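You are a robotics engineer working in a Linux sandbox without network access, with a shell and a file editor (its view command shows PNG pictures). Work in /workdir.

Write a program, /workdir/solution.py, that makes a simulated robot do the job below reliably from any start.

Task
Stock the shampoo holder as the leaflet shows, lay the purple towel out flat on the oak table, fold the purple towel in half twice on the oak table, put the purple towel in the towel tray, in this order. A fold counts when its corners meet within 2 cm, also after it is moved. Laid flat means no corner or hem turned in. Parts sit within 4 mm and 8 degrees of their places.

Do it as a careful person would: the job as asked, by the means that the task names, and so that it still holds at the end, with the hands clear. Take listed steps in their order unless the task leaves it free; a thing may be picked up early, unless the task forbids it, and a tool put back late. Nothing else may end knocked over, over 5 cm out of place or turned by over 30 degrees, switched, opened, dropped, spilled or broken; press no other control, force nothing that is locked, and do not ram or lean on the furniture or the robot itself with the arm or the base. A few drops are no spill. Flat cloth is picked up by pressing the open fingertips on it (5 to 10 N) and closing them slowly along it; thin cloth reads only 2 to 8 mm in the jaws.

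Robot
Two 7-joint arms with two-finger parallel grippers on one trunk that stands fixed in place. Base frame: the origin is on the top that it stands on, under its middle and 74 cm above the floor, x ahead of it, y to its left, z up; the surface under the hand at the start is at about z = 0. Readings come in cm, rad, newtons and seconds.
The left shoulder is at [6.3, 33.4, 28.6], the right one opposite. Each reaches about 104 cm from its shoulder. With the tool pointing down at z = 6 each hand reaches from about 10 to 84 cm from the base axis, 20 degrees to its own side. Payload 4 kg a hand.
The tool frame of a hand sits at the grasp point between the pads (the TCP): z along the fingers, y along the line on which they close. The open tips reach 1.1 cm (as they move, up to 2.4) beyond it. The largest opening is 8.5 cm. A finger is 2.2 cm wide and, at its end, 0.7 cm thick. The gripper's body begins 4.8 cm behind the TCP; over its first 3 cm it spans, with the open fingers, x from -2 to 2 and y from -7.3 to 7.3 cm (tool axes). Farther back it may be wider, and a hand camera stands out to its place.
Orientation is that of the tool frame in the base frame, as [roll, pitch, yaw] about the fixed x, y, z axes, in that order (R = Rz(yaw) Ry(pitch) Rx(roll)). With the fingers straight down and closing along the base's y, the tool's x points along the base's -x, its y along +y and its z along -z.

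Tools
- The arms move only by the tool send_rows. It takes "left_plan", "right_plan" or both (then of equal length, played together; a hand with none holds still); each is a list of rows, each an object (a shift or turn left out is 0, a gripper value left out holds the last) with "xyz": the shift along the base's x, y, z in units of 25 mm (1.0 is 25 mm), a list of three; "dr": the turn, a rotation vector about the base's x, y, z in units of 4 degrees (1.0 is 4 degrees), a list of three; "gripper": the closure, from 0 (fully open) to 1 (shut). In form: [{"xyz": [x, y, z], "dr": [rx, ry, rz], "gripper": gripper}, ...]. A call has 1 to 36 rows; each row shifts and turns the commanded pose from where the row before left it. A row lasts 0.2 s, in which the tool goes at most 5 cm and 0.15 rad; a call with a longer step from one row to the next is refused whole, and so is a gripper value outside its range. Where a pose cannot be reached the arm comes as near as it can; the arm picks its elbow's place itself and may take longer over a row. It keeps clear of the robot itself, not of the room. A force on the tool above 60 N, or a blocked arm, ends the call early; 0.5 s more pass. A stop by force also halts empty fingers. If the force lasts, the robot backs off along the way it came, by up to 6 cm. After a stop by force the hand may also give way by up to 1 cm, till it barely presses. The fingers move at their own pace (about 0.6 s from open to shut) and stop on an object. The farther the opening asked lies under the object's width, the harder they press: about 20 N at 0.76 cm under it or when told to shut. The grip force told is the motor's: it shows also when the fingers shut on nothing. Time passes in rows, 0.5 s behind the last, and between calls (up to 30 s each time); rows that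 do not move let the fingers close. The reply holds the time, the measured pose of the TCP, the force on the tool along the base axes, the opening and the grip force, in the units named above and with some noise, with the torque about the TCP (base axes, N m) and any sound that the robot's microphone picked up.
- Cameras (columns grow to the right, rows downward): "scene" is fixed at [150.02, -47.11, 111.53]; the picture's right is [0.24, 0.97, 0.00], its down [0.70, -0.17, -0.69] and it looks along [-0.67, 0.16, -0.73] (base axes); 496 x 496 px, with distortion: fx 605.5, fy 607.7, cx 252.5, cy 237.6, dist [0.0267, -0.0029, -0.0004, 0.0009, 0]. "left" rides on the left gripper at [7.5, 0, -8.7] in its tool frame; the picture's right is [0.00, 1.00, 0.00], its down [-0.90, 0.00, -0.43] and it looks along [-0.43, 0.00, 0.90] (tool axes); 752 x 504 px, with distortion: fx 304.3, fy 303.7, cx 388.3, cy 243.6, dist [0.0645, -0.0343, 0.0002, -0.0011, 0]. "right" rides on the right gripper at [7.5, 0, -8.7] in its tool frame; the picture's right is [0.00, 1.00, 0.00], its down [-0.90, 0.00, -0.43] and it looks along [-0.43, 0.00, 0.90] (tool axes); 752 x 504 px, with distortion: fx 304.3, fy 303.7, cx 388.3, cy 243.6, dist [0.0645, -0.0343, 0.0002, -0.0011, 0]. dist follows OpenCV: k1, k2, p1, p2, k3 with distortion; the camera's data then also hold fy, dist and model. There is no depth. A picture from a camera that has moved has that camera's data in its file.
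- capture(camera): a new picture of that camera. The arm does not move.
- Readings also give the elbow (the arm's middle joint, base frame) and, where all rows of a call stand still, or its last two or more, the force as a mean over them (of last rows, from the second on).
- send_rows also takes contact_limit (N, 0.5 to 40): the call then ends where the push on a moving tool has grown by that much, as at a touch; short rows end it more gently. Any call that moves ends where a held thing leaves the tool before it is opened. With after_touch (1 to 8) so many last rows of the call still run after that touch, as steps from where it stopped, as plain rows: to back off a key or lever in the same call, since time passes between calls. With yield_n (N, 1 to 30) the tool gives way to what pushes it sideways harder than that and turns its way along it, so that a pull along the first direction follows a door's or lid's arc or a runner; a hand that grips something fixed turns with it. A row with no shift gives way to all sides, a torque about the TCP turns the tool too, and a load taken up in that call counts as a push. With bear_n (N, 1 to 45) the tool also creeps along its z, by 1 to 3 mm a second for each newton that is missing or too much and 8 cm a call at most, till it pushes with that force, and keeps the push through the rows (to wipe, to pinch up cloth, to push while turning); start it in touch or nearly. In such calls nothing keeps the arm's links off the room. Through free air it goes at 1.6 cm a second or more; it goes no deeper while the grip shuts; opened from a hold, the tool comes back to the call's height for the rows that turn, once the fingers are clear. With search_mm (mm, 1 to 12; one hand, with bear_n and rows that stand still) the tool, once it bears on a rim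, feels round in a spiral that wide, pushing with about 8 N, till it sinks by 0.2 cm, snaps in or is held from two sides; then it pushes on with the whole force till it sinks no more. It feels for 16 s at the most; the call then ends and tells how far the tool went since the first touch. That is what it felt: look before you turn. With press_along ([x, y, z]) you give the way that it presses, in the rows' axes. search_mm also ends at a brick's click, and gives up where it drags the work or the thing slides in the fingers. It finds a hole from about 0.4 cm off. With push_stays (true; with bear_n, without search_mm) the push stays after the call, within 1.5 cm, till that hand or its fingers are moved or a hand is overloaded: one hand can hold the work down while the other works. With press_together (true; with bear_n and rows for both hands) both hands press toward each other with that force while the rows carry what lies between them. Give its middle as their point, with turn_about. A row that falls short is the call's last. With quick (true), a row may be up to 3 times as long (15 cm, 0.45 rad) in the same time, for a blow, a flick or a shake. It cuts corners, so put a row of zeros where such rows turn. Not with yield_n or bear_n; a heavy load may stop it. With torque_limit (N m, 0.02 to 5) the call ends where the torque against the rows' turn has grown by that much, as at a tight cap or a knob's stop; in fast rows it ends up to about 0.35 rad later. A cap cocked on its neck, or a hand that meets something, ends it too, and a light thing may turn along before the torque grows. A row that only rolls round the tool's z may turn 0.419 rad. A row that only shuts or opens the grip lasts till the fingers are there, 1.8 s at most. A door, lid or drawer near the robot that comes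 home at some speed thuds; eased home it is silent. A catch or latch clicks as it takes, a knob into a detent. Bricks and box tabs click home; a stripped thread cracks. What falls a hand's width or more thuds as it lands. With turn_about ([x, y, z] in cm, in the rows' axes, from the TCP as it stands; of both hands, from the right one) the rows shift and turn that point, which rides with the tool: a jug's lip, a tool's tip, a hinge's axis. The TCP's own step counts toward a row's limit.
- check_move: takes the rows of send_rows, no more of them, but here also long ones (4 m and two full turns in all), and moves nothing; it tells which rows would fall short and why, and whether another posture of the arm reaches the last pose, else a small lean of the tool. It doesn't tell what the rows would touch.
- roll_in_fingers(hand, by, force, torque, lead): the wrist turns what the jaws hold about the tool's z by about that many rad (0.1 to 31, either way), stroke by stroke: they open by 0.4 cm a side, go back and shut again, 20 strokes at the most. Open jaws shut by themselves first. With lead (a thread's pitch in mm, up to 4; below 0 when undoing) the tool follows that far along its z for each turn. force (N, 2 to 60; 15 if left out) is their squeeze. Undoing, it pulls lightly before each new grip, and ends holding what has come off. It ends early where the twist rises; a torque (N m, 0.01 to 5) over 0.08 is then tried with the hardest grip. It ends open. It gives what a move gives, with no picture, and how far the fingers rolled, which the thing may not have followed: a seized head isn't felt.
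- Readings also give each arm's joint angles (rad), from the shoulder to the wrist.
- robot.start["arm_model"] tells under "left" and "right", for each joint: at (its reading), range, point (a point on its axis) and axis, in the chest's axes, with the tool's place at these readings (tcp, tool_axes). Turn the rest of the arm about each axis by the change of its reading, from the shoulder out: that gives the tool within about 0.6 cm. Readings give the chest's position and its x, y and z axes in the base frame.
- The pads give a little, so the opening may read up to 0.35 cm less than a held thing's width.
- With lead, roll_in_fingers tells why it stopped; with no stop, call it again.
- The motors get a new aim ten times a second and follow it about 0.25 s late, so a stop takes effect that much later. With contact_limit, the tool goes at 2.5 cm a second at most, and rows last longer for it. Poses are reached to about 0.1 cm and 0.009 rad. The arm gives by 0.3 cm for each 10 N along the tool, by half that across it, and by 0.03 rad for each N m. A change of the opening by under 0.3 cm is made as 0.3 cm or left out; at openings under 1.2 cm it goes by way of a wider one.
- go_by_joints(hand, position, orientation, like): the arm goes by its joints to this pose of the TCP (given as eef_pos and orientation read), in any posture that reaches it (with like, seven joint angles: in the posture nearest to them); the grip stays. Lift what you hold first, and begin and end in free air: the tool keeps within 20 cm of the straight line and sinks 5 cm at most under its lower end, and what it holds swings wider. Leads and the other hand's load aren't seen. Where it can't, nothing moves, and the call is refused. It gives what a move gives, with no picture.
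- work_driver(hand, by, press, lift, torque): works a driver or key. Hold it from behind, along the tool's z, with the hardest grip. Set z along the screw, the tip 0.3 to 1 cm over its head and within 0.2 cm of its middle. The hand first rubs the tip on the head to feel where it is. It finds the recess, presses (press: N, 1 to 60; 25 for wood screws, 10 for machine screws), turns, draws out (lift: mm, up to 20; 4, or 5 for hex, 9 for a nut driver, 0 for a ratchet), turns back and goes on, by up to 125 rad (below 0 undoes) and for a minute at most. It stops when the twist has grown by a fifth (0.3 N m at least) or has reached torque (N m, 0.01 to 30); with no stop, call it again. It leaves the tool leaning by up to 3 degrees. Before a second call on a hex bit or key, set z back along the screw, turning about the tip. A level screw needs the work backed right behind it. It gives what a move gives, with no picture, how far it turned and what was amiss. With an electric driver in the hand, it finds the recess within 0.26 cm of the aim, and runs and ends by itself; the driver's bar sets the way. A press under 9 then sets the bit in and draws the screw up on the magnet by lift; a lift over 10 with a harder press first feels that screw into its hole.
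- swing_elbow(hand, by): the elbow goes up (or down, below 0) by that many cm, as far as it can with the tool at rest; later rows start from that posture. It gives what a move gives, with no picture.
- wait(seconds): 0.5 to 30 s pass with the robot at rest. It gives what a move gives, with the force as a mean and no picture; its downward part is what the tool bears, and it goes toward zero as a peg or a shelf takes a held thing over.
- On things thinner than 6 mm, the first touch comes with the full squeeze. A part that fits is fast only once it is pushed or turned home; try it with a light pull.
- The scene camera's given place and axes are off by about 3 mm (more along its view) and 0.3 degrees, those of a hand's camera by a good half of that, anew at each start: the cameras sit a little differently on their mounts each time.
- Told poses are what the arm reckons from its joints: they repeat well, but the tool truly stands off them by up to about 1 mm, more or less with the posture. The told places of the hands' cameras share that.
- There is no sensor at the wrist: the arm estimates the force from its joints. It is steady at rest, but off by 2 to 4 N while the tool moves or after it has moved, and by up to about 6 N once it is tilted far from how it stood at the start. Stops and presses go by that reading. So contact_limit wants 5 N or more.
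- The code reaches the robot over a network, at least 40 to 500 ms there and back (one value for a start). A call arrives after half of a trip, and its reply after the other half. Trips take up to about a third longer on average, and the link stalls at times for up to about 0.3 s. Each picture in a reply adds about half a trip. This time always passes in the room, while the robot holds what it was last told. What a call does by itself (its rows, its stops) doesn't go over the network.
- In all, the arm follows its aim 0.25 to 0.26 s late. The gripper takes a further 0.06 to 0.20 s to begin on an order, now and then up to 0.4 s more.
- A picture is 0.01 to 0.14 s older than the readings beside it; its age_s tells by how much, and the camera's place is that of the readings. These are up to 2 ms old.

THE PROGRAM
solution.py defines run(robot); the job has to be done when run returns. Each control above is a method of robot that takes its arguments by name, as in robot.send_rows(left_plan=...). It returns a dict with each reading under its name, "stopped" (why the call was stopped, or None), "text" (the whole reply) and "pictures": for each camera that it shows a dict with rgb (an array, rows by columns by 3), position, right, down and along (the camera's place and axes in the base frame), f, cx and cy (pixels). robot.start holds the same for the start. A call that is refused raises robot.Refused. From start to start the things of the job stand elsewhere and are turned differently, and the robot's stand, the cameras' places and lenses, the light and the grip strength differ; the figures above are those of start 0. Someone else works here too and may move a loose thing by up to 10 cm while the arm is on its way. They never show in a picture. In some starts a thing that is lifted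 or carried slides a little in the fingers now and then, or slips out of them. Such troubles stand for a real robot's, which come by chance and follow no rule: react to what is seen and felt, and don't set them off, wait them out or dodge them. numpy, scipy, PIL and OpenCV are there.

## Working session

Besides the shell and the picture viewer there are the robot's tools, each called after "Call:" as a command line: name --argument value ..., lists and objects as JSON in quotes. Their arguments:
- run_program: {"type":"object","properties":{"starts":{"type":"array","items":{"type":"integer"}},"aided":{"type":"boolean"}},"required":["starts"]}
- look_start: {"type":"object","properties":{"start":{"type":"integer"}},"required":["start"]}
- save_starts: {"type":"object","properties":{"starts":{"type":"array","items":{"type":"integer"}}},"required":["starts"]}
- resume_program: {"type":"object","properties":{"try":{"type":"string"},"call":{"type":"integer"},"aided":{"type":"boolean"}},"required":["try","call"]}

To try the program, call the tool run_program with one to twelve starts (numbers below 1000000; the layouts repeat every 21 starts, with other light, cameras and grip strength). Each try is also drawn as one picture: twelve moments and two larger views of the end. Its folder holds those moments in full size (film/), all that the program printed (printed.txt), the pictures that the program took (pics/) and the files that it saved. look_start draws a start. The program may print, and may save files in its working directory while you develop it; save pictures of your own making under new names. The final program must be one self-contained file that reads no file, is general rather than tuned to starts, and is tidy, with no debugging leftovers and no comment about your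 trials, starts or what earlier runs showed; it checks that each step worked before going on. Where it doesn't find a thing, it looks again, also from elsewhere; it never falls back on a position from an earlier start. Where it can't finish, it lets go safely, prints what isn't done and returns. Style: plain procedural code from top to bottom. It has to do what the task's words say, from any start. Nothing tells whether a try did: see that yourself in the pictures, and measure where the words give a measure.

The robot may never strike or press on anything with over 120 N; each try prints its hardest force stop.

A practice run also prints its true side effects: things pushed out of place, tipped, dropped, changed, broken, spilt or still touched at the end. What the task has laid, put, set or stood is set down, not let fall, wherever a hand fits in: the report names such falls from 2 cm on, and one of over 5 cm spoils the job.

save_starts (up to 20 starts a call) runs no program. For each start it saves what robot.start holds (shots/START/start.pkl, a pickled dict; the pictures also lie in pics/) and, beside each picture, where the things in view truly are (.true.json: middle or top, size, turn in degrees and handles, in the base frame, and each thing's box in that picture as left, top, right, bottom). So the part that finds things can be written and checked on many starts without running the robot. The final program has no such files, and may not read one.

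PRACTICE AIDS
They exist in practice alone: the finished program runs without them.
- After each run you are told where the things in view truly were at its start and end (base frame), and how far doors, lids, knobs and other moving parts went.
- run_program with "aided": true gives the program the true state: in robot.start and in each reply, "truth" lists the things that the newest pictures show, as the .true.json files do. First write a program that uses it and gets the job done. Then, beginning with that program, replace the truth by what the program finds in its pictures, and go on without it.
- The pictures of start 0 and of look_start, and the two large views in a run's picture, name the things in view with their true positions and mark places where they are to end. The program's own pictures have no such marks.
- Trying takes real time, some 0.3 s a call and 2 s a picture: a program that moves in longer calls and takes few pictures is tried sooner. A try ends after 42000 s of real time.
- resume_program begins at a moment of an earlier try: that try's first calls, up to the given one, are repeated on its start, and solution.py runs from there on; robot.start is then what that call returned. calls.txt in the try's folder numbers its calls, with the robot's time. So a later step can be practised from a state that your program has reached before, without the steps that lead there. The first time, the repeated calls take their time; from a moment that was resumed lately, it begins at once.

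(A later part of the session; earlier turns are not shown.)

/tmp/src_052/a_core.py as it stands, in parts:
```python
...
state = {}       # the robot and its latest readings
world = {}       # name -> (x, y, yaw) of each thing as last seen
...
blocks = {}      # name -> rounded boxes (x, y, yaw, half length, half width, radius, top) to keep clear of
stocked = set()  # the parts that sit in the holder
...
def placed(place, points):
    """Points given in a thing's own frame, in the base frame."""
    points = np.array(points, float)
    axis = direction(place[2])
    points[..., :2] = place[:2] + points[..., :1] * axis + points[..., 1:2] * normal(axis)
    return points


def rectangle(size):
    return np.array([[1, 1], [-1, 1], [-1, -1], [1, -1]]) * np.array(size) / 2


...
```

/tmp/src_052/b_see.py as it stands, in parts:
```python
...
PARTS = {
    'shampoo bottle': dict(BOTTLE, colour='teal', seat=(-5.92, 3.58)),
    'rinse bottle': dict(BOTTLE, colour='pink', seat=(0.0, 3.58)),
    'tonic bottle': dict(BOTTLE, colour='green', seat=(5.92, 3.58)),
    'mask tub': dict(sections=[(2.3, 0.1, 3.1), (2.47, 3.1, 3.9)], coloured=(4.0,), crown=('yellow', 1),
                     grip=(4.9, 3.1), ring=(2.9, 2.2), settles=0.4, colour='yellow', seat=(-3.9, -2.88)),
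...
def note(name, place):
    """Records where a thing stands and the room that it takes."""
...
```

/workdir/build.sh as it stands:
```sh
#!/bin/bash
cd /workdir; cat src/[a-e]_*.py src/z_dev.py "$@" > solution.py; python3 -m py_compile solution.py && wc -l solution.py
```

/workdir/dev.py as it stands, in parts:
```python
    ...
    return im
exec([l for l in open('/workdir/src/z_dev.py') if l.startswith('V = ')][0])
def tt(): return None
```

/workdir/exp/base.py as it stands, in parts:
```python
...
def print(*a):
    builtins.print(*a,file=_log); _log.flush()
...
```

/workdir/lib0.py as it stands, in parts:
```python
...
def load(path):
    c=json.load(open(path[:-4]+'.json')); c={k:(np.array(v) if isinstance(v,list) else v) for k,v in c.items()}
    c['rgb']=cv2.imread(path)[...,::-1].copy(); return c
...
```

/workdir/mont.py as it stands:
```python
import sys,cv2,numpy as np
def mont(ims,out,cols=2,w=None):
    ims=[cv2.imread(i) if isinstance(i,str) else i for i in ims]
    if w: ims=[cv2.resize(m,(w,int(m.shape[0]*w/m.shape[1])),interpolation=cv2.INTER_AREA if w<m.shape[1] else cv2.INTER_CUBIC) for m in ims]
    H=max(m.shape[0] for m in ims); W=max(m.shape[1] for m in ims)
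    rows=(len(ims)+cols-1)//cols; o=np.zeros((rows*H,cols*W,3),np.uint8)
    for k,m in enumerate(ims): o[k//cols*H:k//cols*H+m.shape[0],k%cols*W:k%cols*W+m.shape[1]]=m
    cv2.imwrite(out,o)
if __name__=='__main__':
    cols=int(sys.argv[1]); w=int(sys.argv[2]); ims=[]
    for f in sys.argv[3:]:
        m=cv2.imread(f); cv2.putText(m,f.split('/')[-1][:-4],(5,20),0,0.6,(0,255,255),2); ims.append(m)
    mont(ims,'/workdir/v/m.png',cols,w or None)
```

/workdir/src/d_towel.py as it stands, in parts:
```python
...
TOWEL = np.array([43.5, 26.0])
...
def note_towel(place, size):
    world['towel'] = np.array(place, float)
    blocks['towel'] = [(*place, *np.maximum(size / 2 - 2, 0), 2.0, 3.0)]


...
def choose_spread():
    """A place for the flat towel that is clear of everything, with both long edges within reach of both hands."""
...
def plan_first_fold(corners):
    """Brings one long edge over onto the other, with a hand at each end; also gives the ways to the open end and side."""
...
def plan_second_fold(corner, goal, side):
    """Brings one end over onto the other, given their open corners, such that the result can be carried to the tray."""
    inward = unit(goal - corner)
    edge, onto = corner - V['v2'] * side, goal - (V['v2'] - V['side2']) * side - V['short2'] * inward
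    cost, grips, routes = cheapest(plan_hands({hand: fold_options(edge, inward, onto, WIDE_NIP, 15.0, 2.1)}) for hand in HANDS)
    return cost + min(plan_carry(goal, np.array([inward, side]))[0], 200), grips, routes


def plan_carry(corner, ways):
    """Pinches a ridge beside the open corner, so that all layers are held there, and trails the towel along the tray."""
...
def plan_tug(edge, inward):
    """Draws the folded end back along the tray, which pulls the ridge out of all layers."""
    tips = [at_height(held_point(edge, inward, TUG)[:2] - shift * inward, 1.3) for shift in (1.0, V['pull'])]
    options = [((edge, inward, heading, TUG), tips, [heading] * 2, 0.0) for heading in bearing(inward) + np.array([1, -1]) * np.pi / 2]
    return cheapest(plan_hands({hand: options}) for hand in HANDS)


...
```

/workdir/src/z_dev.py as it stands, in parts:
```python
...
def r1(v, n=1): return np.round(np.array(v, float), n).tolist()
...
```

```bash
cd /workdir && sed -n 420,600p src/d_towel.py; cat exp/n1.py
```

```text
        log('drag', r1(plan[0]))
        if plan[1]:
            return lay_by_one(*plan[1:])
    raise Trouble('no part of the towel is within reach')


# ---------------------------------------------------------------- folding it and putting it away

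def fold_options(edge, inward, goal, style, apex, rise):
    """The two ways round in which a hand can take an edge and bring it over to a point in an arc."""
    start, angles = held_point(edge, inward, style), np.linspace(0, np.pi, 9)[1:]
    shares = (1 - np.cos(angles)) / 4 + angles / (2 * np.pi)
    tips = start + shares[:, None] * (at_height(goal, rise) - start) + apex * np.sin(angles)[:, None] * UP
    return [((edge, inward, heading, style), tips, [heading] * len(tips), 0.0)
            for heading in bearing(inward) + np.array([1, -1]) * np.pi / 2]


def plan_first_fold(corners):
    """Brings one long edge over onto the other, with a hand at each end; also gives the ways to the open end and side."""
    plans = []
    for first, second, third, fourth in (corners, np.roll(corners, 2, 0)):
        along, onto = unit(second - first), unit(third - fourth)
        ends = ((first + INSET * along, fourth + INSET * onto), (second - INSET * along, third - INSET * onto))
        after, way = min((min(plan_second_fold(*pair, normal(onto))[0], 100), way) for pair, way in (((fourth, third), 1), ((third, fourth), -1)))
        offset = V['shear'] * way * onto - V['short1'] * normal(onto)
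        cost, grips, routes = plan_hands({hand: fold_options(edge, normal(along), goal + offset, NIP, 9.0, 1.15)
                                          for hand, (edge, goal) in zip(hands_for(first, second), ends)})
        plans.append((cost + 0.5 * after, grips, routes, np.array([way * onto, normal(onto)])))
    return cheapest(plans)


def plan_second_fold(corner, goal, side):
    """Brings one end over onto the other, given their open corners, such that the result can be carried to the tray."""
    inward = unit(goal - corner)
    edge, onto = corner - V['v2'] * side, goal - (V['v2'] - V['side2']) * side - V['short2'] * inward
    cost, grips, routes = cheapest(plan_hands({hand: fold_options(edge, inward, onto, WIDE_NIP, 15.0, 2.1)}) for hand in HANDS)
    return cost + min(plan_carry(goal, np.array([inward, side]))[0], 200), grips, routes


def plan_carry(corner, ways):
    """Pinches a ridge beside the open corner, so that all layers are held there, and trails the towel along the tray."""
    edge, tray, plans = corner - V['v3'] * ways[1], world['tray'], []
    start = held_point(edge, -ways[0], RIDGE)[:2]
    for along in (direction(tray[2] + np.pi / 2), direction(tray[2] - np.pi / 2)):
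        swing = bearing(along) - bearing(ways[0])
        laid = ways @ turned(swing * UP)[:2, :2].T
        tips = [at_height(start + shift @ ways, z) for *shift, z in ((-1, 0, 5), (-5, -1.5, 13), (-8, -2.5, 22))]
        tips += [at_height(tray[:2] + np.add(shift, V['at']) @ laid, z) for *shift, z in V['lay']]
        options = [((edge, -ways[0], heading, RIDGE), tips, [heading] * 3 + [heading + swing] * len(V['lay']), 0.0)
                   for heading in bearing(ways[0]) + np.array([1, -1]) * np.pi / 2]
        cost, grips, routes = cheapest(plan_hands({hand: options}) for hand in HANDS)
        plans.append((cost + min(plan_tug(tray[:2] + (-5.5, 0.5) @ laid, along)[0], 100), grips, routes, laid))
    return cheapest(plans)


def plan_tug(edge, inward):
    """Draws the folded end back along the tray, which pulls the ridge out of all layers."""
    tips = [at_height(held_point(edge, inward, TUG)[:2] - shift * inward, 1.3) for shift in (1.0, V['pull'])]
    options = [((edge, inward, heading, TUG), tips, [heading] * 2, 0.0) for heading in bearing(inward) + np.array([1, -1]) * np.pi / 2]
    return cheapest(plan_hands({hand: options}) for hand in HANDS)


def own_ways(ways):
    """The towel's axes as last seen, pointing like the given ones."""
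    axes = direction(world['towel'][2] + np.arange(4) * np.pi / 2)
    return axes[np.argmax(ways @ axes.T, 1)]


def corner_of(outline, ways):
    """Where the rim lines that face these two ways meet."""
    centre, reach = world['towel'][:2], ((outline - world['towel'][:2]) @ ways.T).max(0)
    rims = [rim_point(outline, centre + (reach[1 - k] - 4) * ways[1 - k], ways[k]) for k in (0, 1)]
    return centre + ((rims - centre) * ways).sum(1) @ ways


HANGING = np.array([(0, 0, 2.4, drop, radius) for drop, radius in ((3, 6.0), (7, 6.5), (11, 5.5))])


def perform(plan, width):
    grips, routes = plan[1:3]
    log('plan', r1(plan[0]), [(h, r1(np.arcsin(r[-1][1][2, :2]), 2)) for h, r in (routes or {}).items()])
    if grips is None:
        raise Trouble('the towel cannot be reached where it lies')
    take_towel(grips, routes)
    carry_towel({hand: poses[1:3] for hand, poses in routes.items()})
    for hand, (edge, inward, _, _) in grips.items():
        strip = edge + np.array([(across * inward + along * normal(inward)) for across in (0.7, 1.2, 1.7) for along in (-1, 0, 1)])
        purple, seen = sample(look(hand), 'purple', at_height(strip, 0.4))
        log('   left behind', r1((purple * seen).mean(), 2), r1(seen.mean(), 2), opening(hand), tt())
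        if (purple * seen).mean() > 0.5:
            carry_towel({hand: [poses[1], (poses[0][0] + 0.8 * UP, poses[0][1])] for hand, poses in routes.items()})
            release_towel(list(grips), width)
            raise Trouble('a layer was left behind')
    carry_towel({hand: poses[3:] for hand, poses in routes.items()})
    release_towel(list(grips), width)


def folded_size(outline):
    """The length along two lines near the sides, and the width along two lines near the ends."""
    place, size = box_of(outline)
    sizes = []
    for way, offset in ((direction(place[2]), size[1] / 2 - 2.5), (normal(direction(place[2])), size[0] / 2 - 2.5)):
        origins = [place[:2] + side * offset * normal(way) for side in (1, -1)]
        sizes.append([length(rim_point(outline, origin, way) - rim_point(outline, origin, -way)) for origin in origins])
    return np.array(sizes)


def stage_of(outline, before):
    """-1 for a rumpled towel, 0 for a flat one, then the number of its folds, and 3 once it is in the tray."""
    sizes = folded_size(outline)
    log('sizes', r1(sizes, 2), r1(area(outline) / box_of(outline)[1].prod(), 3), 'tray', r1(within(world['tray'], TRAY, outline).min(), 2))
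    if before >= 1 and (abs(sizes - ((21.75,), (13.0,))) < 2.5).all():
        return 3 if before >= 2 and within(world['tray'], TRAY, outline).min() > 0 else 2
    if before >= 0 and (abs(sizes - ((43.5,), (13.0,))) < 2.5).all():
        return 1
    return -1 if flat_corners(outline) is None else 0


def locate_tray():
    hand = min(HANDS, key=lambda hand: abs(length(world['tray'][:2] - SHOULDER[hand][:2]) - 45))
    park(other(hand))
    view = look_down(hand, world['tray'], 43, headings=world['tray'][2] + np.array([0, 0.2, -0.2, 3.14, 3.34, 2.94]), tilts=(-0.17, -0.3, 0.0))
    place, quality = fit_place([view], 'thing', world['tray'], at_height(rectangle(TRAY), 2.2), 3.0, 0.6)
    log('tray', r1(world['tray'], 2), r1(place, 2), r1(quality, 2), tr('towel tray'))
    if quality > 0.5:
        note('tray', place)


def put_towel_away():
    """Lays the towel flat, folds it twice and puts it in the tray, going by what each look shows."""
    choose_spread()
    stage, rounds, state['lays'] = -1, 0, []
    for _ in range(V["rounds"]):
        try:
            outline = observe_towel(0.4 + 0.5 * min(max(stage + 1, 0), 2) + 0.5 * (stage > 1))
            stage = stage_of(outline, stage)
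            log('STAGE', stage)
            if stage == 3:
                return
            if stage >= 0:
                state['lays'] = [world['towel'][None, :2]] * 3
            if stage == 2:
                locate_tray()
                way = direction(world['towel'][2]) * np.sign(direction(world['towel'][2]) @ state['fold way'])
                perform(plan_carry(rim_point(outline, world['towel'][:2], way), -way), 6.5)
                note_towel(world['tray'] + (0, 0, np.pi / 2), TOWEL / 2)
            elif stage == 1:
                plans = []
                for way in (direction(world['towel'][2]), -direction(world['towel'][2])):
                    cost, grips, routes = plan_second_fold(*[rim_point(outline, world['towel'][:2], end) for end in (-way, way)])
                    plans.append((cost - 15 * way @ state['fold way'], grips, routes, way))
                plan = cheapest(plans)
                log('way', r1(plan[3], 2), r1(plan[3] @ state['fold way']))
                perform(plan, 6.5)
                state['fold way'] = plan[3]
                note_towel(world['towel'] + np.r_[TOWEL[0] / 4 * plan[3], 0], TOWEL / 2)
            elif stage == 0:
                plan = plan_first_fold(flat_corners(outline))
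                perform(plan, 5.5)
                state['fold way'] = plan[3]
            else:
                open_further(outline, min(0.12 * max(rounds - 2, 0), 0.7))
                rounds += 1
        except Trouble as trouble:
            log('TROUBLE', trouble)
            set_towel_down()
    raise Trouble('the towel would not go as planned')
import json
def corners_now():
    tt(); return np.array(TRUTH['purple towel']['own_corners'])
LOOKS = np.array([tool(h, t, r) for h in HEADINGS for t in np.arange(-1.0, 0.7, 0.2) for r in (-0.4, 0, 0.4)])
LENS = np.array([(0, 1, 0), (-0.9, 0, -0.43), (-0.43, 0, 0.9)])
def look_from(eye, target):
    x, y, z = (((target - eye) @ LOOKS) @ LENS.T).T
    rot = LOOKS[(abs(x) < 0.8 * z) & (y > -0.5 * z) & (y < 0)]; pos = eye - rot @ CAMERA; best = (0, None)
    for h in HANDS:
        r = np.minimum.reduce([slack(h, pos, rot), clearance(h, (pos, rot), OPEN, alone=True) - 1.5, pos[:, 2] - 5])
        tw = abs(posture(h, pos, rot)[4] - posture(h, *pose(h))[4])
        sc = np.where(r > 0, 10 + 2 * np.minimum(r, 1.5) - 0.5 * tw + rot[:, 2, 2] * -1 - 0.05 * length(pos - pose(h)[0]), 0)
        if len(sc) and sc.max() > best[0]: best = (sc.max(), h, (pos[sc.argmax()], rot[sc.argmax()]))
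    if best[1] is None: return None
    park(other(best[1])); travel(best[1], best[2], OPEN); tt(); return look(best[1])
def pictures(tag, corner, ways, lay, spec):
    floor = 0.45 * (within(world['tray'], TRAY, corner) > 0); got = {}
    for az, el, d in spec:
        az, el = np.radians([az, el]); t = at_height(corner - 0.5 * ways.sum(0), floor + 1.0)
        try:
            if look_from(t + d * at_height(np.cos(el) * direction(az) @ ways, np.sin(el)), t): got[f'{np.degrees(az):.0f}_{np.degrees(el):.0f}'] = state['shots']
        except Trouble as e: log('view', e)
    log('PICS', json.dumps(dict(tag=tag, corner=r1(corner, 2), ways=r1(ways, 4), lay=[int(i) for i in lay], shots=got, floor=float(floor))))
def back_to_table(outline, ways):
    style = dict(TUG, ending=0.0); edge = rim_point(outline, world['towel'][:2], -ways[0]); start = held_point(edge, ways[0], style)[:2]; H = 17.5; plans = []
    for to in (direction(world['spread'][2]), -direction(world['spread'][2])):
        swing = bearing(to) - bearing(ways[0]); end = world['spread'][:2] - (H - 11 + 2) * to
        tips = [at_height(start + s * ways[0], z) for s, z in ((0.5, 4.5), (H - 8, H - 4), (H - 3, H + 6))]
        tips += [at_height(end + s * to, z) for s, z in ((H + 4, H + 6), (H + 2, H + 2), (H - 4, H - 3), (3, 5.5), (0, 2.4))]
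        for h in HANDS:
            plans.append(plan_hands({h: [((edge, ways[0], f, style), tips, [f] * 3 + [f + swing] * 5, 0.0) for f in bearing(ways[0]) + np.array([1, -1]) * np.pi / 2]}) + (swing, end + (H - 11) * to))
    plan = cheapest(plans)
    if plan[1] is None: raise Trouble('no way back')
    h = list(plan[1])[0]; R = plan[2][h]; take_towel(*plan[1:3]); carry_towel({h: R[1:4]}); travel(h, R[4], load=HANGING, ignore=['towel'], step=2.5); carry_towel({h: R[5:]}); release_towel([h], 6.0)
    ways = ways @ turned(plan[3] * UP)[:2, :2].T; note_towel(np.r_[plan[4], bearing(ways[0])], TOWEL / 2); return ways
def run(robot):
    state.update(robot=robot, reading=robot.start, setbacks=0, aided=bool(robot.start.get('truth')))
    for t in robot.start.get('truth') or []: TRUTH[t['name']] = t
    pick = np.random.default_rng(int(abs(robot.start['pictures']['scene']['position'][0]) * 1e4))
    try:
        for h in HANDS: straighten(h, overhead(h, *SURVEY[0]))
        survey(); locate_tray(); choose_spread(); state['lays'] = []; rounds = 0
        while state['reading']['clock'] < 720:
            try:
                outline = observe_towel(); corners = flat_corners(outline)
                if corners is None:
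                    open_further(outline, min(0.12 * max(rounds - 2, 0), 0.7)); rounds += 1
                    continue
                rounds = 0; C0 = corners_now(); V.update(v2=float(pick.choice([4.5, 6.7])))
                plan = plan_first_fold(corners); perform(plan, 5.5)
                outline = observe_towel(0.9); C1 = corners_now(); stage_of(outline, 0); ways = own_ways(plan[3])
                top = [i for i in range(4) if length(C1[i] - C0[i]) > 10]
                perform(plan_second_fold(corner_of(outline, ways * [[-1], [1]]), corner_of(outline, ways), ways[1]), 6.5); w = state['laid']
                note_towel(world['towel'] + np.r_[TOWEL[0] / 4 * ways[0], 0], TOWEL / 2); state['lays'] = [world['towel'][None, :2]] * 3
                outline = observe_towel(1.4); C = corners_now(); stage_of(outline, 1); ways = own_ways(ways)
                moved = [i for i in range(4) if length(C[i] - C1[i]) > 15]
                if len(moved) != 2 or len(top) != 2 or len(set(moved) & set(top)) != 1: log('ODD'); continue
                lay = [[i for i in range(4) if (i in moved) == a and (i in top) == b][0] for a, b in ((0, 0), (0, 1), (1, 1), (1, 0))]
                log('FOLD', json.dumps(dict(v2=V['v2'], w=w, ways=r1(ways, 4), C=[r1(c[lay], 2) for c in (C0, C1, C)])))
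                while length(C[:, None, :2] - C[:, :2]).max() < 5.5 and C[:, 2].max() < 3.5 and state['reading']['clock'] < 830:
                    corner = corner_of(outline, ways)
                    pictures('table', corner, ways, lay, ((45, 89, 18), (45, 60, 17), (45, 33, 19), (0, 28, 19), (90, 28, 19)))
                    P = dict(stays=int(pick.choice([1, -1])), v3=float(pick.choice([2.6, 3.3])), tw=float(pick.choice([5.0, 6.5])), tv=float(pick.choice([0.0, 2.5])), rel=int(pick.choice([0, 1])))
                    RIDGE.update(stays=P['stays'], pin=1.3 if P['stays'] < 0 else 9.3); TUG.update(width=P['tw'], pin=P['tw'] - 0.7); V.update(v3=P['v3'], at=(8.3, 5.8 - P['v3']))
                    cost, grips, routes, laid = plan_carry(corner, ways); log('carry plan', r1(cost))
                    if grips is None: raise Trouble('no carry')
                    h = list(grips)[0]; R = routes[h]; rec = dict(P, hand=h, C=[], w=[], lean=[], top=[], tag=[])
                    def mark(tag, ways):
                        c = corners_now()[lay]; rec['C'].append(r1(np.c_[(c[:, :2] - c[0, :2]) @ ways.T, c[:, 2]], 2)); rec['w'].append(opening(h)); rec['lean'].append(r1(ways @ pose(h)[1][:2, 2], 2)); rec['top'].append(TRUTH['purple towel']['top_z']); rec['tag'].append(tag)
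                    try:
                        mark('start', ways); take_towel(grips, routes); mark('shut', ways); carry_towel({h: R[1:4]}, 1.5)
                        travel(h, R[4], load=HANGING, ignore=['towel'], step=2.5); carry_towel({h: R[5:8]}, 1.2); carry_towel({h: R[8:]}, 0.6); mark('down', laid)
                        if P['rel']:
                            p, r = pose(h); gaps = np.r_[np.linspace(2.5, 8.0, 7), 8.0, 8.0, 8.0]
                            pts = [p + at_height(-(g - 1.8) / 2 * laid[0], 0.3 * (g - 1.8) - 2.4 + fingertip(g)) for g in gaps[:7]]
                            pts += [pts[-1] + at_height(a * laid[0], z) for a, z in ((0.8, 1), (1.0, 3.5), (1.0, 7))]
                            play({h: (np.array(pts), np.array([r] * 10))}, gaps)
                        else: release_towel([h], 8.5)
                        mark('free', laid); note_towel(np.r_[world['tray'][:2], bearing(laid[0])], TOWEL / 2); outline = observe_towel(1.9); ways = laid
                        rec['box'] = [r1(box_of(outline)[1], 1)]; rec['yaw'] = [r1(wrap(2 * (world['towel'][2] - bearing(laid[0]))) / 2, 2)]
                        line = corner_of(outline, laid) - (6.7 - P['tv']) * laid[1] - 9 * laid[0]; edge = rim_point(outline, line, -laid[0])
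                        rec['spine'] = r1(laid @ (edge - world['tray'][:2]), 1)
                        cost, grips, routes = plan_tug(edge, laid[0])
                        if grips is None: raise Trouble('no tug')
                        h = list(grips)[0]; take_towel(grips, routes); mark('tshut', laid); carry_towel({h: routes[h][1:]}, 0.8); mark('pulled', laid); release_towel([h], P['tw'] + 0.5)
                        outline = observe_towel(1.9); ways = own_ways(laid); mark('end', ways); rec['box'].append(r1(box_of(outline)[1], 1)); rec['yaw'].append(r1(wrap(2 * (world['towel'][2] - bearing(laid[0]))) / 2, 2))
                        rec['corner'] = r1(laid @ (corner_of(outline, ways) - world['tray'][:2]), 1); rec['in'] = r1(within(world['tray'], TRAY, outline).min()); rec['open'] = TRUTH['purple towel']['lies_open']
                    finally: log('REC', json.dumps(rec))
                    pictures('tray', corner_of(outline, ways), ways, lay, ((45, 89, 18), (45, 60, 17), (90, 40, 19)))
                    if state['reading']['clock'] > 770: break
                    ways = back_to_table(outline, ways); outline = observe_towel(1.4); C = corners_now(); ways = own_ways(ways)
            except Trouble as t:
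                log('TROUBLE', t); set_towel_down()
    except Exception: log(traceback.format_exc())
```

```bash
cd /workdir && cat src/b_see.py
```

```text
# ---------------------------------------------------------------- the things of the job

TABLE, TRAY, LEAFLET, HOLDER = (119.0, 73.5), (20.0, 29.0), (42.0, 19.3), (17.4, 13.8)
LEAFLET_TOP = (-4.3, 26.5)
PLATE = 0.8

# In the leaflet's order. Sections are (radius, bottom, top), and the crown is the one best seen from above.
# A grip is (width, height) and a ring (outer radius, top); a part settles upright from the given lean.
# Seats are in the holder's frame, which has its label at -y.
BOTTLE = dict(sections=[(1.85, 0.2, 8.1), (1.37, 8.1, 11.2)], coloured=(2.5, 5.0, 8.0), crown=('pale', 1),
              grip=(3.75, 6.8), ring=(2.4, 3.0), settles=0.05)
PARTS = {
    'shampoo bottle': dict(BOTTLE, colour='teal', seat=(-5.92, 3.58)),
    'rinse bottle': dict(BOTTLE, colour='pink', seat=(0.0, 3.58)),
    'tonic bottle': dict(BOTTLE, colour='green', seat=(5.92, 3.58)),
    'mask tub': dict(sections=[(2.3, 0.1, 3.1), (2.47, 3.1, 3.9)], coloured=(4.0,), crown=('yellow', 1),
                     grip=(4.9, 3.1), ring=(2.9, 2.2), settles=0.4, colour='yellow', seat=(-3.9, -2.88)),
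    'scalp brush': dict(sections=[(2.55, 0.74, 1.34), (1.45, 1.34, 4.44)], coloured=(2.0, 4.0), crown=('orange', 0),
                        grip=(3.0, 3.7), ring=(3.05, 2.2), settles=0.5, colour='orange', seat=(3.9, -2.88)),
}
# Range of hue in degrees and least saturation, in the plane of log(red / green) and log(blue / green).
COLOURS = {'teal': (150, 215, 0.35), 'pink': (-8, 36, 0.25), 'green': (-140, -102, 0.5),
           'yellow': (-101, -80, 0.45), 'orange': (-80, -30, 0.68), 'purple': (31, 90, 0.15)}
SURVEY = [(0.8, 44, 44, -0.55), (0.2, 50, 44, -0.55), (-0.45, 50, 44, -0.55), (-0.45, 46, 38, 0.0), (0.3, 46, 38, 0.0)]
SLIDE = np.eye(6)[:2]
CELL = 0.5
GRID = np.stack(np.meshgrid(np.arange(-50, 110, CELL), np.arange(-100, 100, CELL)), -1)


# ---------------------------------------------------------------- pictures

def ramp(value, middle, width):
    return np.clip(0.5 + (value - middle) / width, 0, 1).astype(np.float32)


def project(view, points):
    """Pixel places of points; those behind the camera or far outside its field land off the picture."""
    x, y, z = np.moveaxis((points - view['position']) @ view['axes'].T, -1, 0)
    x, y = x / np.maximum(z, 1e-3), y / np.maximum(z, 1e-3)
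    far = (x * x + y * y > 2.4) | (z < 1)
    x, y = np.where(far, 0, x), np.where(far, 0, y)
    k1, k2, p1, p2, k3 = view['dist']
    r = x * x + y * y
    gain = 1 + r * (k1 + r * (k2 + r * k3))
    column = view['f'] * (x * gain + 2 * p1 * x * y + p2 * (r + 2 * x * x)) + view['cx']
    row = view['fy'] * (y * gain + p1 * (r + 2 * y * y) + 2 * p2 * x * y) + view['cy']
    return np.where(far[..., None], -50.0, np.stack([column, row], -1))


def sample(view, layer, points):
    """A layer's values where the points show in the view, and whether they show there."""
    pixels = np.moveaxis(project(view, points)[..., ::-1], -1, 0)
    return [ndimage.map_coordinates(view[name], pixels, order=order) for name, order in ((layer, 1), ('usable', 0))]


def blank_out(view, points):
    """Marks the convex outline of some points as unusable."""
    local = (points - view['position']) @ view['axes'].T
    pixels = local[:, :2] / np.maximum(local[:, 2:], 0.3) * view['f'] * 1.015 + (view['cx'], view['cy'])
    cv2.fillConvexPoly(view['usable'], cv2.convexHull(np.clip(pixels, -9999, 9999).astype(np.int32)), 0)


def digest(camera, picture):
    """A picture as a view: the camera's data and one layer, from 0 to 1, for each kind of surface."""
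    view = {key: picture[key] for key in ('f', 'cx', 'cy')}
    view.update(camera=camera, fy=picture.get('fy', picture['f']), dist=picture.get('dist', np.zeros(5)),
                axes=np.array([picture[key] for key in ('right', 'down', 'along')], float))
    view['position'] = np.array(picture['position'], float) + state.get(('mount', camera), np.zeros(3)) @ view['axes']
    rgb = cv2.GaussianBlur(np.asarray(picture['rgb'], np.float32), (0, 0), 0.7) + 6
    red, blue = np.log(rgb[..., 0] / rgb[..., 1]), np.log(rgb[..., 2] / rgb[..., 1])
    light = rgb.max(-1)
    wood = (red > 0.05) & (red < 0.5) & (blue < -0.27) & (blue > -0.6) & (light > 90)
    oak_red, oak_blue, oak_light = [np.median(x[wood]) for x in (red, blue, light)] if wood.sum() > 500 else (0.23, -0.38, 190)
    red = red - np.clip(oak_red + 0.6 * oak_blue, -0.05, 0.12)
    hue, saturation = np.degrees(np.arctan2(blue, red)), np.hypot(red, blue)
    for name, (low, high, least) in COLOURS.items():
        off = abs((hue - (low + high) / 2 + 180) % 360 - 180)
        view[name] = ramp(-off, (low - high) / 2, 8) * ramp(saturation, least, 0.3 * least) * ramp(light, 35, 20)
    view['dark'] = ramp(-light, -0.55 * oak_light, 0.3 * oak_light) * ramp(-saturation, -0.4, 0.15)
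    view['pale'] = ramp(light, 0.5 * oak_light, 0.2 * oak_light) * ramp(-saturation, -0.18, 0.08)
    view['oak'] = (ramp(-blue, -0.62 * oak_blue, 0.08) * ramp(red, 0.0, 0.06) * ramp(light, 0.35 * oak_light, 20)
                   * (1 - view['yellow']) * (1 - view['orange']))
    view['thing'] = 1 - view['oak']
    view['light'] = light / oak_light
    view['edge'] = np.sqrt(sum(slope ** 2 for slope in np.gradient(np.sqrt(rgb), axis=(0, 1))).sum(-1))
    view['usable'] = np.ones(light.shape, np.float32)
    if camera in HANDS:
        (position, rotation), width = pose(camera), opening(camera)
        tip = fingertip(width) + 0.2
        finger = [(x * across, y, z) for x in (-1, 1) for across, z, sides in
                  ((1.3, tip, (width / 2 - 0.2, width / 2 + 1.0)), (1.7, tip - 4, (width / 2 - 0.3, width / 2 + 2.4)),
                   (2.3, -5.5, (1.0, 7.8))) for y in sides]
        palm = [(x, y, z) for x in (-2.3, 2.3) for y in (-9, 9) for z in (-4.7, -9)]
        for corners in (np.array(finger), np.array(finger) * (1, -1, 1), np.array(palm)):
            blank_out(view, position + corners @ rotation.T)
    return view


def without(view, names):
    """The view with the leaflet's print, the holder's rings or some parts left out."""
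    view = dict(view, usable=view['usable'].copy())
    for name in names:
        if name == 'leaflet':
            blank_out(view, placed(world[name], leaflet_card()))
        for x, y, _, _, _, radius, top in blocks.get(name, []):
            if radius > 0:
                rim = (x, y) + (radius + 0.15) * direction(np.linspace(0, 2 * np.pi, 16, endpoint=False))
                blank_out(view, np.vstack([at_height(rim, 0.0), at_height(rim, top + 0.2)]))
    return view


def look(camera):
    return digest(camera, call('capture', camera=camera)['pictures'][camera])


def from_above(views, layer, height=0.0):
    """A layer on the map's grid: its mean and its greatest value over the views, and where any of them sees."""
    values, seen = np.moveaxis([sample(view, layer, at_height(GRID, height)) for view in views], 1, 0)
    return (values * seen).sum(0) / np.maximum(seen.sum(0), 1), (values * seen).max(0), seen.max(0)


def within(place, size, points=GRID):
    """How far each point lies inside a rectangle."""
    offset, axis = points[..., :2] - place[:2], direction(place[2])
    return np.minimum(size[0] / 2 - abs(offset @ axis), size[1] / 2 - abs(offset @ normal(axis)))


def find_rectangle(inside, around, size, border=3.0):
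    """The place of the rectangle that best covers one map and is bordered by another, and its score up to 1."""
    side = int(np.hypot(*GRID.shape[:2]))
    core, inner, outer = [tuple(2 * int((extent / 2 + more) / CELL) + 1 for extent in size) for more in (-border, 0, border)]

    def band(image, small, large):
        return (np.prod(large) * cv2.blur(image, large) - np.prod(small) * cv2.blur(image, small)) / (np.prod(large) - np.prod(small))

    best = (-np.inf, None)
    for yaw in np.radians(np.arange(0, 180, 3)):
        axes = np.array([direction(yaw), normal(direction(yaw))]).T
        mapping = np.c_[axes, np.array(GRID.shape[1::-1]) / 2 - axes @ (side / 2, side / 2)]
        first, second = [cv2.warpAffine(image.astype(np.float32), mapping, (side, side), flags=cv2.WARP_INVERSE_MAP)
                         for image in (inside, around)]
        score = (cv2.blur(first, inner) + band(first, core, inner) + 2 * band(second, inner, outer)) / 4
        _, top, _, cell = cv2.minMaxLoc(score)
        if top > best[0]:
            best = (top, np.r_[GRID[0, 0] + CELL * (mapping @ (*cell, 1)), yaw])
    return best[1], best[0]


def polygon_outline(corners, spacing=1.0):
    """The outline of a flat polygon: from any eye, its points, their tangents and their outward directions."""
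    points, tangents = [], []
    for start, end in zip(corners, np.roll(corners, -1, 0)):
        shares = np.linspace(0.08, 0.92, int(length(end - start) / spacing))[:, None]
        points.append(start + shares * (end - start))
        tangents.append(np.tile(unit(end - start), (len(shares), 1)))
    points, tangents = np.concatenate(points), np.concatenate(tangents)
    return lambda eye: (points, tangents, points - corners.mean(0))


def in_sections(points, sections, margin):
    """Which points lie in a stack of cylinders along z, grown by a margin."""
    across, along = length(points[..., :2]), points[..., 2]
    return np.any([(across < radius + margin) & (along > bottom - margin) & (along < top + margin)
                   for radius, bottom, top in sections], 0)


def round_outline(sections):
    """The outline of such a stack, which depends on the eye."""
    def outline(eye):
        pieces = []
        for radius, bottom, top in sections:
            graze = np.arccos(min(radius / length(eye[:2]), 1.0))
            angles = np.linspace(-np.pi, np.pi, 48, endpoint=False)
            near_end, far_end = (top, bottom) if eye[2] > (top + bottom) / 2 else (bottom, top)
            heights = np.where((abs(angles) < graze) & ((eye[2] > top) | (eye[2] < bottom)), far_end, near_end)
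            flank = np.arange(bottom, top, 0.3) if graze > 0.3 else np.zeros(0)
            radial = direction(bearing(eye) + np.r_[angles, [graze] * len(flank), [-graze] * len(flank)])
            points = at_height(radius * radial, np.r_[heights, flank, flank])
            tangents = np.vstack([at_height(normal(radial[:len(angles)]), 0.0), np.tile(UP, (2 * len(flank), 1))])
            pieces.append((points, tangents, points - (top + bottom) / 2 * UP))
        points, tangents, outward = map(np.concatenate, zip(*pieces))
        rays = eye + (points - eye) * np.linspace(0.5, 1.6, 220)[:, None, None]
        free = ~in_sections(rays, sections, -0.03).any(0)
        return points[free], tangents[free], outward[free]
    return outline


def fit_outline(views, layer, frame, outline, freedoms, coarse, fine):
    """Moves a frame (origin, rotation) till the thing's outline lies where the layer falls off.

    Freedoms are the allowed motions, each a shift and a turn. Returns the frame and the mean fall, up to 1."""
    (origin, rotation), quality = frame, 0.0
    for band in np.geomspace(coarse, fine, 10):
        steps, found = np.linspace(-band, band, 21), []
        for view in views:
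            points, tangents, outward = (part @ rotation.T for part in outline((view['position'] - origin) @ rotation))
            across = unit(np.cross(origin + points - view['position'], tangents))
            across *= np.sign((across * outward).sum(1, keepdims=True))
            probes = origin + points + steps[:, None, None] * across
            values, seen = sample(view, layer, probes)
            falls = np.maximum(values[:-2] - values[2:], 0) ** 2 if band > 0.33 else sample(view, 'edge', probes[1:-1])[0] ** 4
            offsets = steps[1:-1] @ falls / (falls.sum(0) + 1e-12)
            strength = np.maximum(values[:7].mean(0) - values[-7:].mean(0), 0)
            motion = np.c_[across, np.cross(points, across)] @ freedoms.T
            found.append(np.c_[offsets, strength, length(points), motion][seen.min(0) > 0])
        found = np.concatenate(found)
        if len(found) < 10:
            return frame, 0.0
        offsets, strength, motion, change = found[:, 0], found[:, 1], found[:, 3:], np.zeros(len(freedoms))
        damping = 0.02 * np.diag(length(freedoms[:, :3]) ** 2 + (found[:, 2].mean() * length(freedoms[:, 3:])) ** 2)
        for scale in (1.0, 0.5, 0.25, 0.25):
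            weights = strength / (1 + ((offsets - motion @ change) / (scale * band)) ** 2) ** 2
            change = np.linalg.solve(motion.T * weights @ motion + damping, motion.T * weights @ offsets)
        twist = change @ freedoms
        origin, rotation = origin + twist[:3], turned(twist[3:]) @ rotation
        quality = max(quality, strength.mean()) if band < 2.2 * fine else 0.0
    return (origin, rotation), quality


def fit_place(views, layer, place, corners, coarse, fine):
    """The same for a flat polygon on a thing that can slide and turn on the table."""
    frame = at_height(place, 0.0), turned(place[2] * UP)
    outline = polygon_outline(corners, np.ptp(corners[:, 0]) / 40)
    (origin, rotation), quality = fit_outline(views, layer, frame, outline, np.eye(6)[[0, 1, 5]], coarse, fine)
    return np.r_[origin[:2], bearing(rotation[:, 0])], quality


# ---------------------------------------------------------------- finding the things

def note(name, place):
    """Records where a thing stands and the room that it takes."""
    place = world[name] = np.array(place, float)

    def box(centre, size, top):
        return (*placed(place, centre), place[2], size[0] / 2, size[1] / 2, 0, top)

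    if name == 'holder':
        blocks[name] = [box((0, 0), HOLDER, PLATE)] + [(*seat(part), 0, 0, 0, *PARTS[part]['ring']) for part in PARTS]
        for part in stocked:
            note_part(part, upright(seat(part), PLATE))
    elif name == 'tray':
        rims = [box((side * (TRAY[0] / 2 - 0.3), 0), (0.6, TRAY[1]), 2.2) for side in (-1, 1)]
        blocks[name] = rims + [box((0, side * (TRAY[1] / 2 - 0.3)), (TRAY[0], 0.6), 2.2) for side in (-1, 1)]
    elif name == 'leaflet':
        fronts = np.linspace(LEAFLET[1] / 2, LEAFLET_TOP[0], 9)[:-1]
        tops = np.linspace(0, LEAFLET_TOP[1], 9)[1:]
        blocks[name] = [box((0, (front - 6.0) / 2), (LEAFLET[0], front + 6.0), top) for front, top in zip(fronts, tops)]
        blocks[name].append(box((0, 0), LEAFLET, 2.0))


def note_part(name, frame):
    frames[name] = frame
    origin, axis = frame[0], frame[1][:, 2]
    sine = length(axis[:2])
    blocks[name] = [(*(origin + (bottom + top) / 2 * axis)[:2], bearing(axis), sine * (top - bottom) / 2, 0, radius + 0.1,
                     origin[2] + max(bottom * axis[2], top * axis[2]) + sine * radius + 0.3)
                    for radius, bottom, top in PARTS[name]['sections']]


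def seat(name):
    return placed(world['holder'], PARTS[name]['seat'])


def upright(place, height=0.0):
    return at_height(place, height), np.eye(3)


def leaflet_card():
    x, foot, (back, top) = LEAFLET[0] / 2, LEAFLET[1] / 2, LEAFLET_TOP
    return np.array([(x, foot, 0), (-x, foot, 0), (-x, back, top), (x, back, top)])


def find_furniture(views):
    """Finds table, tray, leaflet and holder."""
    oak, bare, seen = from_above(views, 'oak')
    table, _ = find_rectangle(oak, 1 - oak, TABLE)
    note('table', fit_place(views[:-1], 'oak', table, at_height(rectangle(TABLE), 0.0), 3.0, 1.0)[0])
    on_table = within(world['table'], TABLE) > 0
    bare = bare * on_table
    covered = (1 - bare) * on_table * (1 - from_above(views, 'purple')[0])
    tray, tray_score = find_rectangle(covered * from_above(views, 'pale')[0], bare, TRAY)
    covered = covered * (within(tray, TRAY) < -1)
    leaflet, leaflet_score = find_rectangle(covered, bare, LEAFLET)
    guesses = [(*placed(leaflet, (shift, 0)), leaflet[2] + flip) for shift in (-5, 0, 5) for flip in (0, np.pi)]
    fits = [fit_place(views, 'thing', guess, leaflet_card(), 4.0, 1.2) for guess in guesses]
    leaflet = max(fits, key=lambda fit: fit[1])[0]
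    covered = covered * (within(leaflet, LEAFLET) < -1)
    holder, holder_score = find_rectangle(covered * from_above(views, 'dark')[0], bare, HOLDER, 2.0)
    log('scores', r1([tray_score, leaflet_score, holder_score], 2))
    if min(tray_score, leaflet_score, holder_score) < 0.55:
        raise Trouble('the tray, the leaflet or the holder was not found')
    note('leaflet', leaflet)
    note('tray', fit_place(views, 'thing', tray, at_height(rectangle(TRAY), 2.2), 2.5, 1.0)[0])
    note('holder', fit_place(views, 'dark', holder, at_height(rectangle(HOLDER), PLATE), 1.5, 0.8)[0])


def fit_part(views, name, frame, freedoms, coarse=1.5):
    """Fits a part's frame, at its foot with z along its axis, to the views."""
    views = [dict(without(view, ['leaflet']), own=np.maximum(view[PARTS[name]['colour']], view['pale'])) for view in views]
    return fit_outline(views, 'own', frame, round_outline(PARTS[name]['sections']), freedoms, coarse, 0.2)


def fit_crown(view, name, frame):
    """Where exactly an upright part stands, from a view straight down on it."""
    layer, section = PARTS[name]['crown']
    return fit_outline([view], layer, frame, round_outline([PARTS[name]['sections'][section]]), SLIDE, 0.7, 0.2)


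def spot_part(views, name):
    """The place on the table over which the views agree best on a part's colour, and that agreement."""
    part, views = PARTS[name], [without(view, ['leaflet']) for view in views]
    cells = GRID[within(world['table'], TABLE) > -2]
    points = np.array([at_height(cells, height) for height in part['coloured']])
    values, seen = np.moveaxis([sample(view, part['colour'], points) for view in views], 1, 0)
    score = (values * seen).sum((0, 1)) / (seen.sum((0, 1)) + 0.5 * len(points))
    near = (score > 0.9 * score.max()) & (length(cells - cells[np.argmax(score)]) < 3)
    return (cells[near].mean(0) if near.any() else cells[0]), score.max()


def tour(shift=0.0):
    """Views of the whole table from both hands and from the fixed camera."""
    views = []
    for hand in ('right', 'left'):
        for azimuth, radius, height, tilt in SURVEY:
            try:
                travel(hand, overhead(hand, azimuth + shift, radius, height, tilt), OPEN)
                views.append(look(hand))
            except Trouble:
                straighten(hand, overhead(hand, *SURVEY[0]))
        park(hand)
    return views + [look('scene')]


def survey():
    """Looks the table over and notes where everything stands."""
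    views = tour()
    find_furniture(views)
    spot_towel(views)
    for name in PARTS:
        place, score = spot_part(views, name)
        if score > 0.25:
            note_part(name, fit_part(views, name, upright(place), SLIDE)[0])
    return views


def viewpoint(hand, target, height, headings=HEADINGS, tilts=(-0.25, -0.45, -0.05, -0.65)):
    """A free pose, near to the present one, with the hand's camera at a height straight above a point."""
    angles = np.array([(heading, tilt) for tilt in tilts for heading in headings])
    rotations = np.array([tool(*pair) for pair in angles])
    positions = at_height(target, height) - rotations @ CAMERA
    room = np.minimum(slack(hand, positions, rotations), clearance(hand, (positions, rotations), OPEN) - 2)
    twists = posture(hand, positions, rotations)[4] - posture(hand, *pose(hand))[4]
    best = np.argmax(3 * np.minimum(room, 1.0) - 0.3 * abs(twists) - 2 * abs(angles[:, 1] - tilts[0]))
    return (positions[best], rotations[best]) if room[best] > 0 else None


def look_down(hand, target, height, **choices):
    """A view from straight above a point, taken from higher up or nearer by if need be."""
    inward = unit(SHOULDER[hand][:2] - target[:2])
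    for shift, rise in ((0, 0), (0, 6), (5, 0), (0, 14), (10, 6), (-8, 10), (20, 14)):
        goal = viewpoint(hand, target[:2] + shift * inward, height + rise, **choices)
        if goal is not None:
            travel(hand, goal, OPEN)
            return look(hand)
    raise Trouble('no viewpoint is within reach')
```

```bash
cd /workdir && python3 - <<'E'
s=open('dev.py').read()
s=s.replace("exec([l for l in open('/workdir/src/z_dev.py') if l.startswith('V = ')][0])","exec('V = '+open('/workdir/src/z_dev.py').read().split('\\nV = ')[1])")
open('dev.py','w').write(s)
E
cat worlds.py; cat > t_pl.py <<'E'
exec(open('dev.py').read())
W=pickle.load(open('worlds.pkl','rb'))
ks=[int(a) for a in sys.argv[1:]] or sorted(W)
for k in ks:
    world.clear(); world.update(W[k]['world']); blocks.clear(); blocks.update(W[k]['blocks']); state['reading']=W[k]['reading']
    stocked.update(PARTS); note('holder', world['holder'])
    t0=time.time(); choose_spread(); t1=time.time()
    note_towel(world['spread'],TOWEL)
    corners=placed(world['spread'],rectangle(TOWEL))
    plan=plan_first_fold(corners); t2=time.time()
    ways=plan[3]; c=world['spread'][:2]
    goal=c+np.array([21.75,13])@ways; corner=c+np.array([-21.75,13])@ways
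    p2=plan_second_fold(corner,goal,ways[1]); t3=time.time()
    p3=plan_carry(goal,ways); t4=time.time()
    p4=plan_tug(world['tray'][:2]+(-5.5,0.5)@p3[3],p3[3][0])
    print(k,'F1',r1(plan[0]),'F2',r1(p2[0]),list(p2[1] or []),'carry',r1(p3[0]),list(p3[1] or []),'tug',r1(p4[0]),list(p4[1] or []),'t',r1(np.diff([t0,t1,t2,t3,t4])),flush=True)
E
(python3 t_pl.py 0 1 2 3 4 5 6 7 8 9 10 > /tmp/a.txt 2>&1 &) ; python3 t_pl.py 11 12 13 14 15 16 17 18 19 20 > /tmp/b.txt 2>&1; sleep 15; grep -v spread /tmp/a.txt /tmp/b.txt
```

```text
import glob,pickle,re,os
W={}
for d in sorted(glob.glob('runs/0[12]*')+glob.glob('runs/03[0-3]*')):
    s=int(d.split('start')[1]); fs=sorted(glob.glob(d+'/shot*.pkl'))
    if not fs: continue
    x=pickle.load(open(fs[-1],'rb'))
    if 'tray' not in x['world'] or 'blocks' not in x: continue
    n=len(x.get('stocked',())); k=s%21
    if k not in W or n>=W[k]['n']: W[k]=dict(n=n,run=d,world=x['world'],blocks=x['blocks'],reading=x['reading'])
pickle.dump(W,open('worlds.pkl','wb'))
import numpy as np
for k in sorted(W): print(k,W[k]['n'],W[k]['run'][5:],{a:np.round(W[k]['world'][a],1).tolist() for a in ('tray','leaflet','holder')})
/tmp/a.txt:0 F1 3.0 F2 5.9 ['right'] carry 3.4 ['right'] tug 1.3 ['right'] t [2.8, 4.7, 0.9, 0.7]
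/tmp/a.txt:1 F1 3.2 F2 6.5 ['left'] carry 3.5 ['left'] tug 1.3 ['left'] t [3.8, 4.5, 0.9, 0.7]
/tmp/a.txt:2 F1 4.3 F2 7.0 ['left'] carry 3.8 ['left'] tug 1.3 ['left'] t [3.0, 4.3, 0.9, 0.7]
/tmp/a.txt:3 F1 8.6 F2 6.1 ['left'] carry 3.6 ['right'] tug 2.6 ['left'] t [2.3, 4.0, 0.9, 0.6]
/tmp/a.txt:4 F1 3.6 F2 6.1 ['right'] carry 3.1 ['right'] tug 1.3 ['right'] t [2.0, 4.1, 1.0, 0.7]
/tmp/a.txt:5 F1 2.8 F2 5.5 ['right'] carry 3.5 ['right'] tug 1.3 ['right'] t [2.4, 4.2, 0.9, 0.7]
/tmp/a.txt:6 F1 3.7 F2 5.5 ['left'] carry 3.5 ['left'] tug 1.3 ['left'] t [2.6, 4.3, 1.0, 0.7]
/tmp/a.txt:7 F1 7.0 F2 5.3 ['left'] carry 2.8 ['right'] tug 1.3 ['right'] t [2.3, 4.2, 0.9, 0.7]
/tmp/a.txt:8 F1 3.7 F2 5.5 ['left'] carry 3.5 ['left'] tug 1.3 ['left'] t [3.0, 4.2, 0.9, 0.7]
/tmp/a.txt:9 F1 3.9 F2 6.2 ['left'] carry 3.5 ['left'] tug 1.3 ['left'] t [2.5, 4.1, 0.9, 0.7]
/tmp/a.txt:10 F1 4.0 F2 6.0 ['left'] carry 3.5 ['left'] tug 1.3 ['left'] t [2.2, 4.1, 0.9, 0.7]
/tmp/b.txt:11 F1 2.8 F2 5.5 ['left'] carry 3.5 ['left'] tug 1.3 ['left'] t [2.9, 5.2, 1.0, 0.8]
/tmp/b.txt:12 F1 3.7 F2 5.5 ['left'] carry 3.5 ['left'] tug 1.3 ['left'] t [3.2, 4.1, 0.9, 0.7]
/tmp/b.txt:13 F1 3.5 F2 5.5 ['left'] carry 3.5 ['left'] tug 1.3 ['left'] t [2.7, 4.0, 0.9, 0.7]
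/tmp/b.txt:14 F1 11.1 F2 10.8 ['left'] carry 4.7 ['right'] tug 1.3 ['right'] t [2.2, 4.1, 0.9, 0.7]
/tmp/b.txt:15 F1 4.8 F2 7.9 ['left'] carry 5.2 ['left'] tug 1.3 ['left'] t [2.7, 4.2, 1.0, 0.8]
/tmp/b.txt:16 F1 8.9 F2 6.8 ['left'] carry 3.8 ['right'] tug 2.7 ['left'] t [2.1, 4.2, 0.9, 0.7]
/tmp/b.txt:17 F1 2.9 F2 5.7 ['right'] carry 3.7 ['right'] tug 1.3 ['right'] t [2.4, 4.2, 0.9, 0.7]
/tmp/b.txt:18 F1 2.9 F2 5.7 ['right'] carry 3.7 ['right'] tug 1.3 ['right'] t [2.5, 4.1, 1.0, 0.8]
/tmp/b.txt:19 F1 4.8 F2 8.0 ['left'] carry 6.0 ['left'] tug 1.3 ['left'] t [2.8, 4.1, 1.0, 0.7]
/tmp/b.txt:20 F1 2.6 F2 5.2 ['right'] carry 2.7 ['right'] tug 1.3 ['right'] t [2.4, 3.9, 0.9, 0.7]
```

```bash
cd /workdir && ./build.sh exp/n1.py
```

```text
1815 solution.py
```

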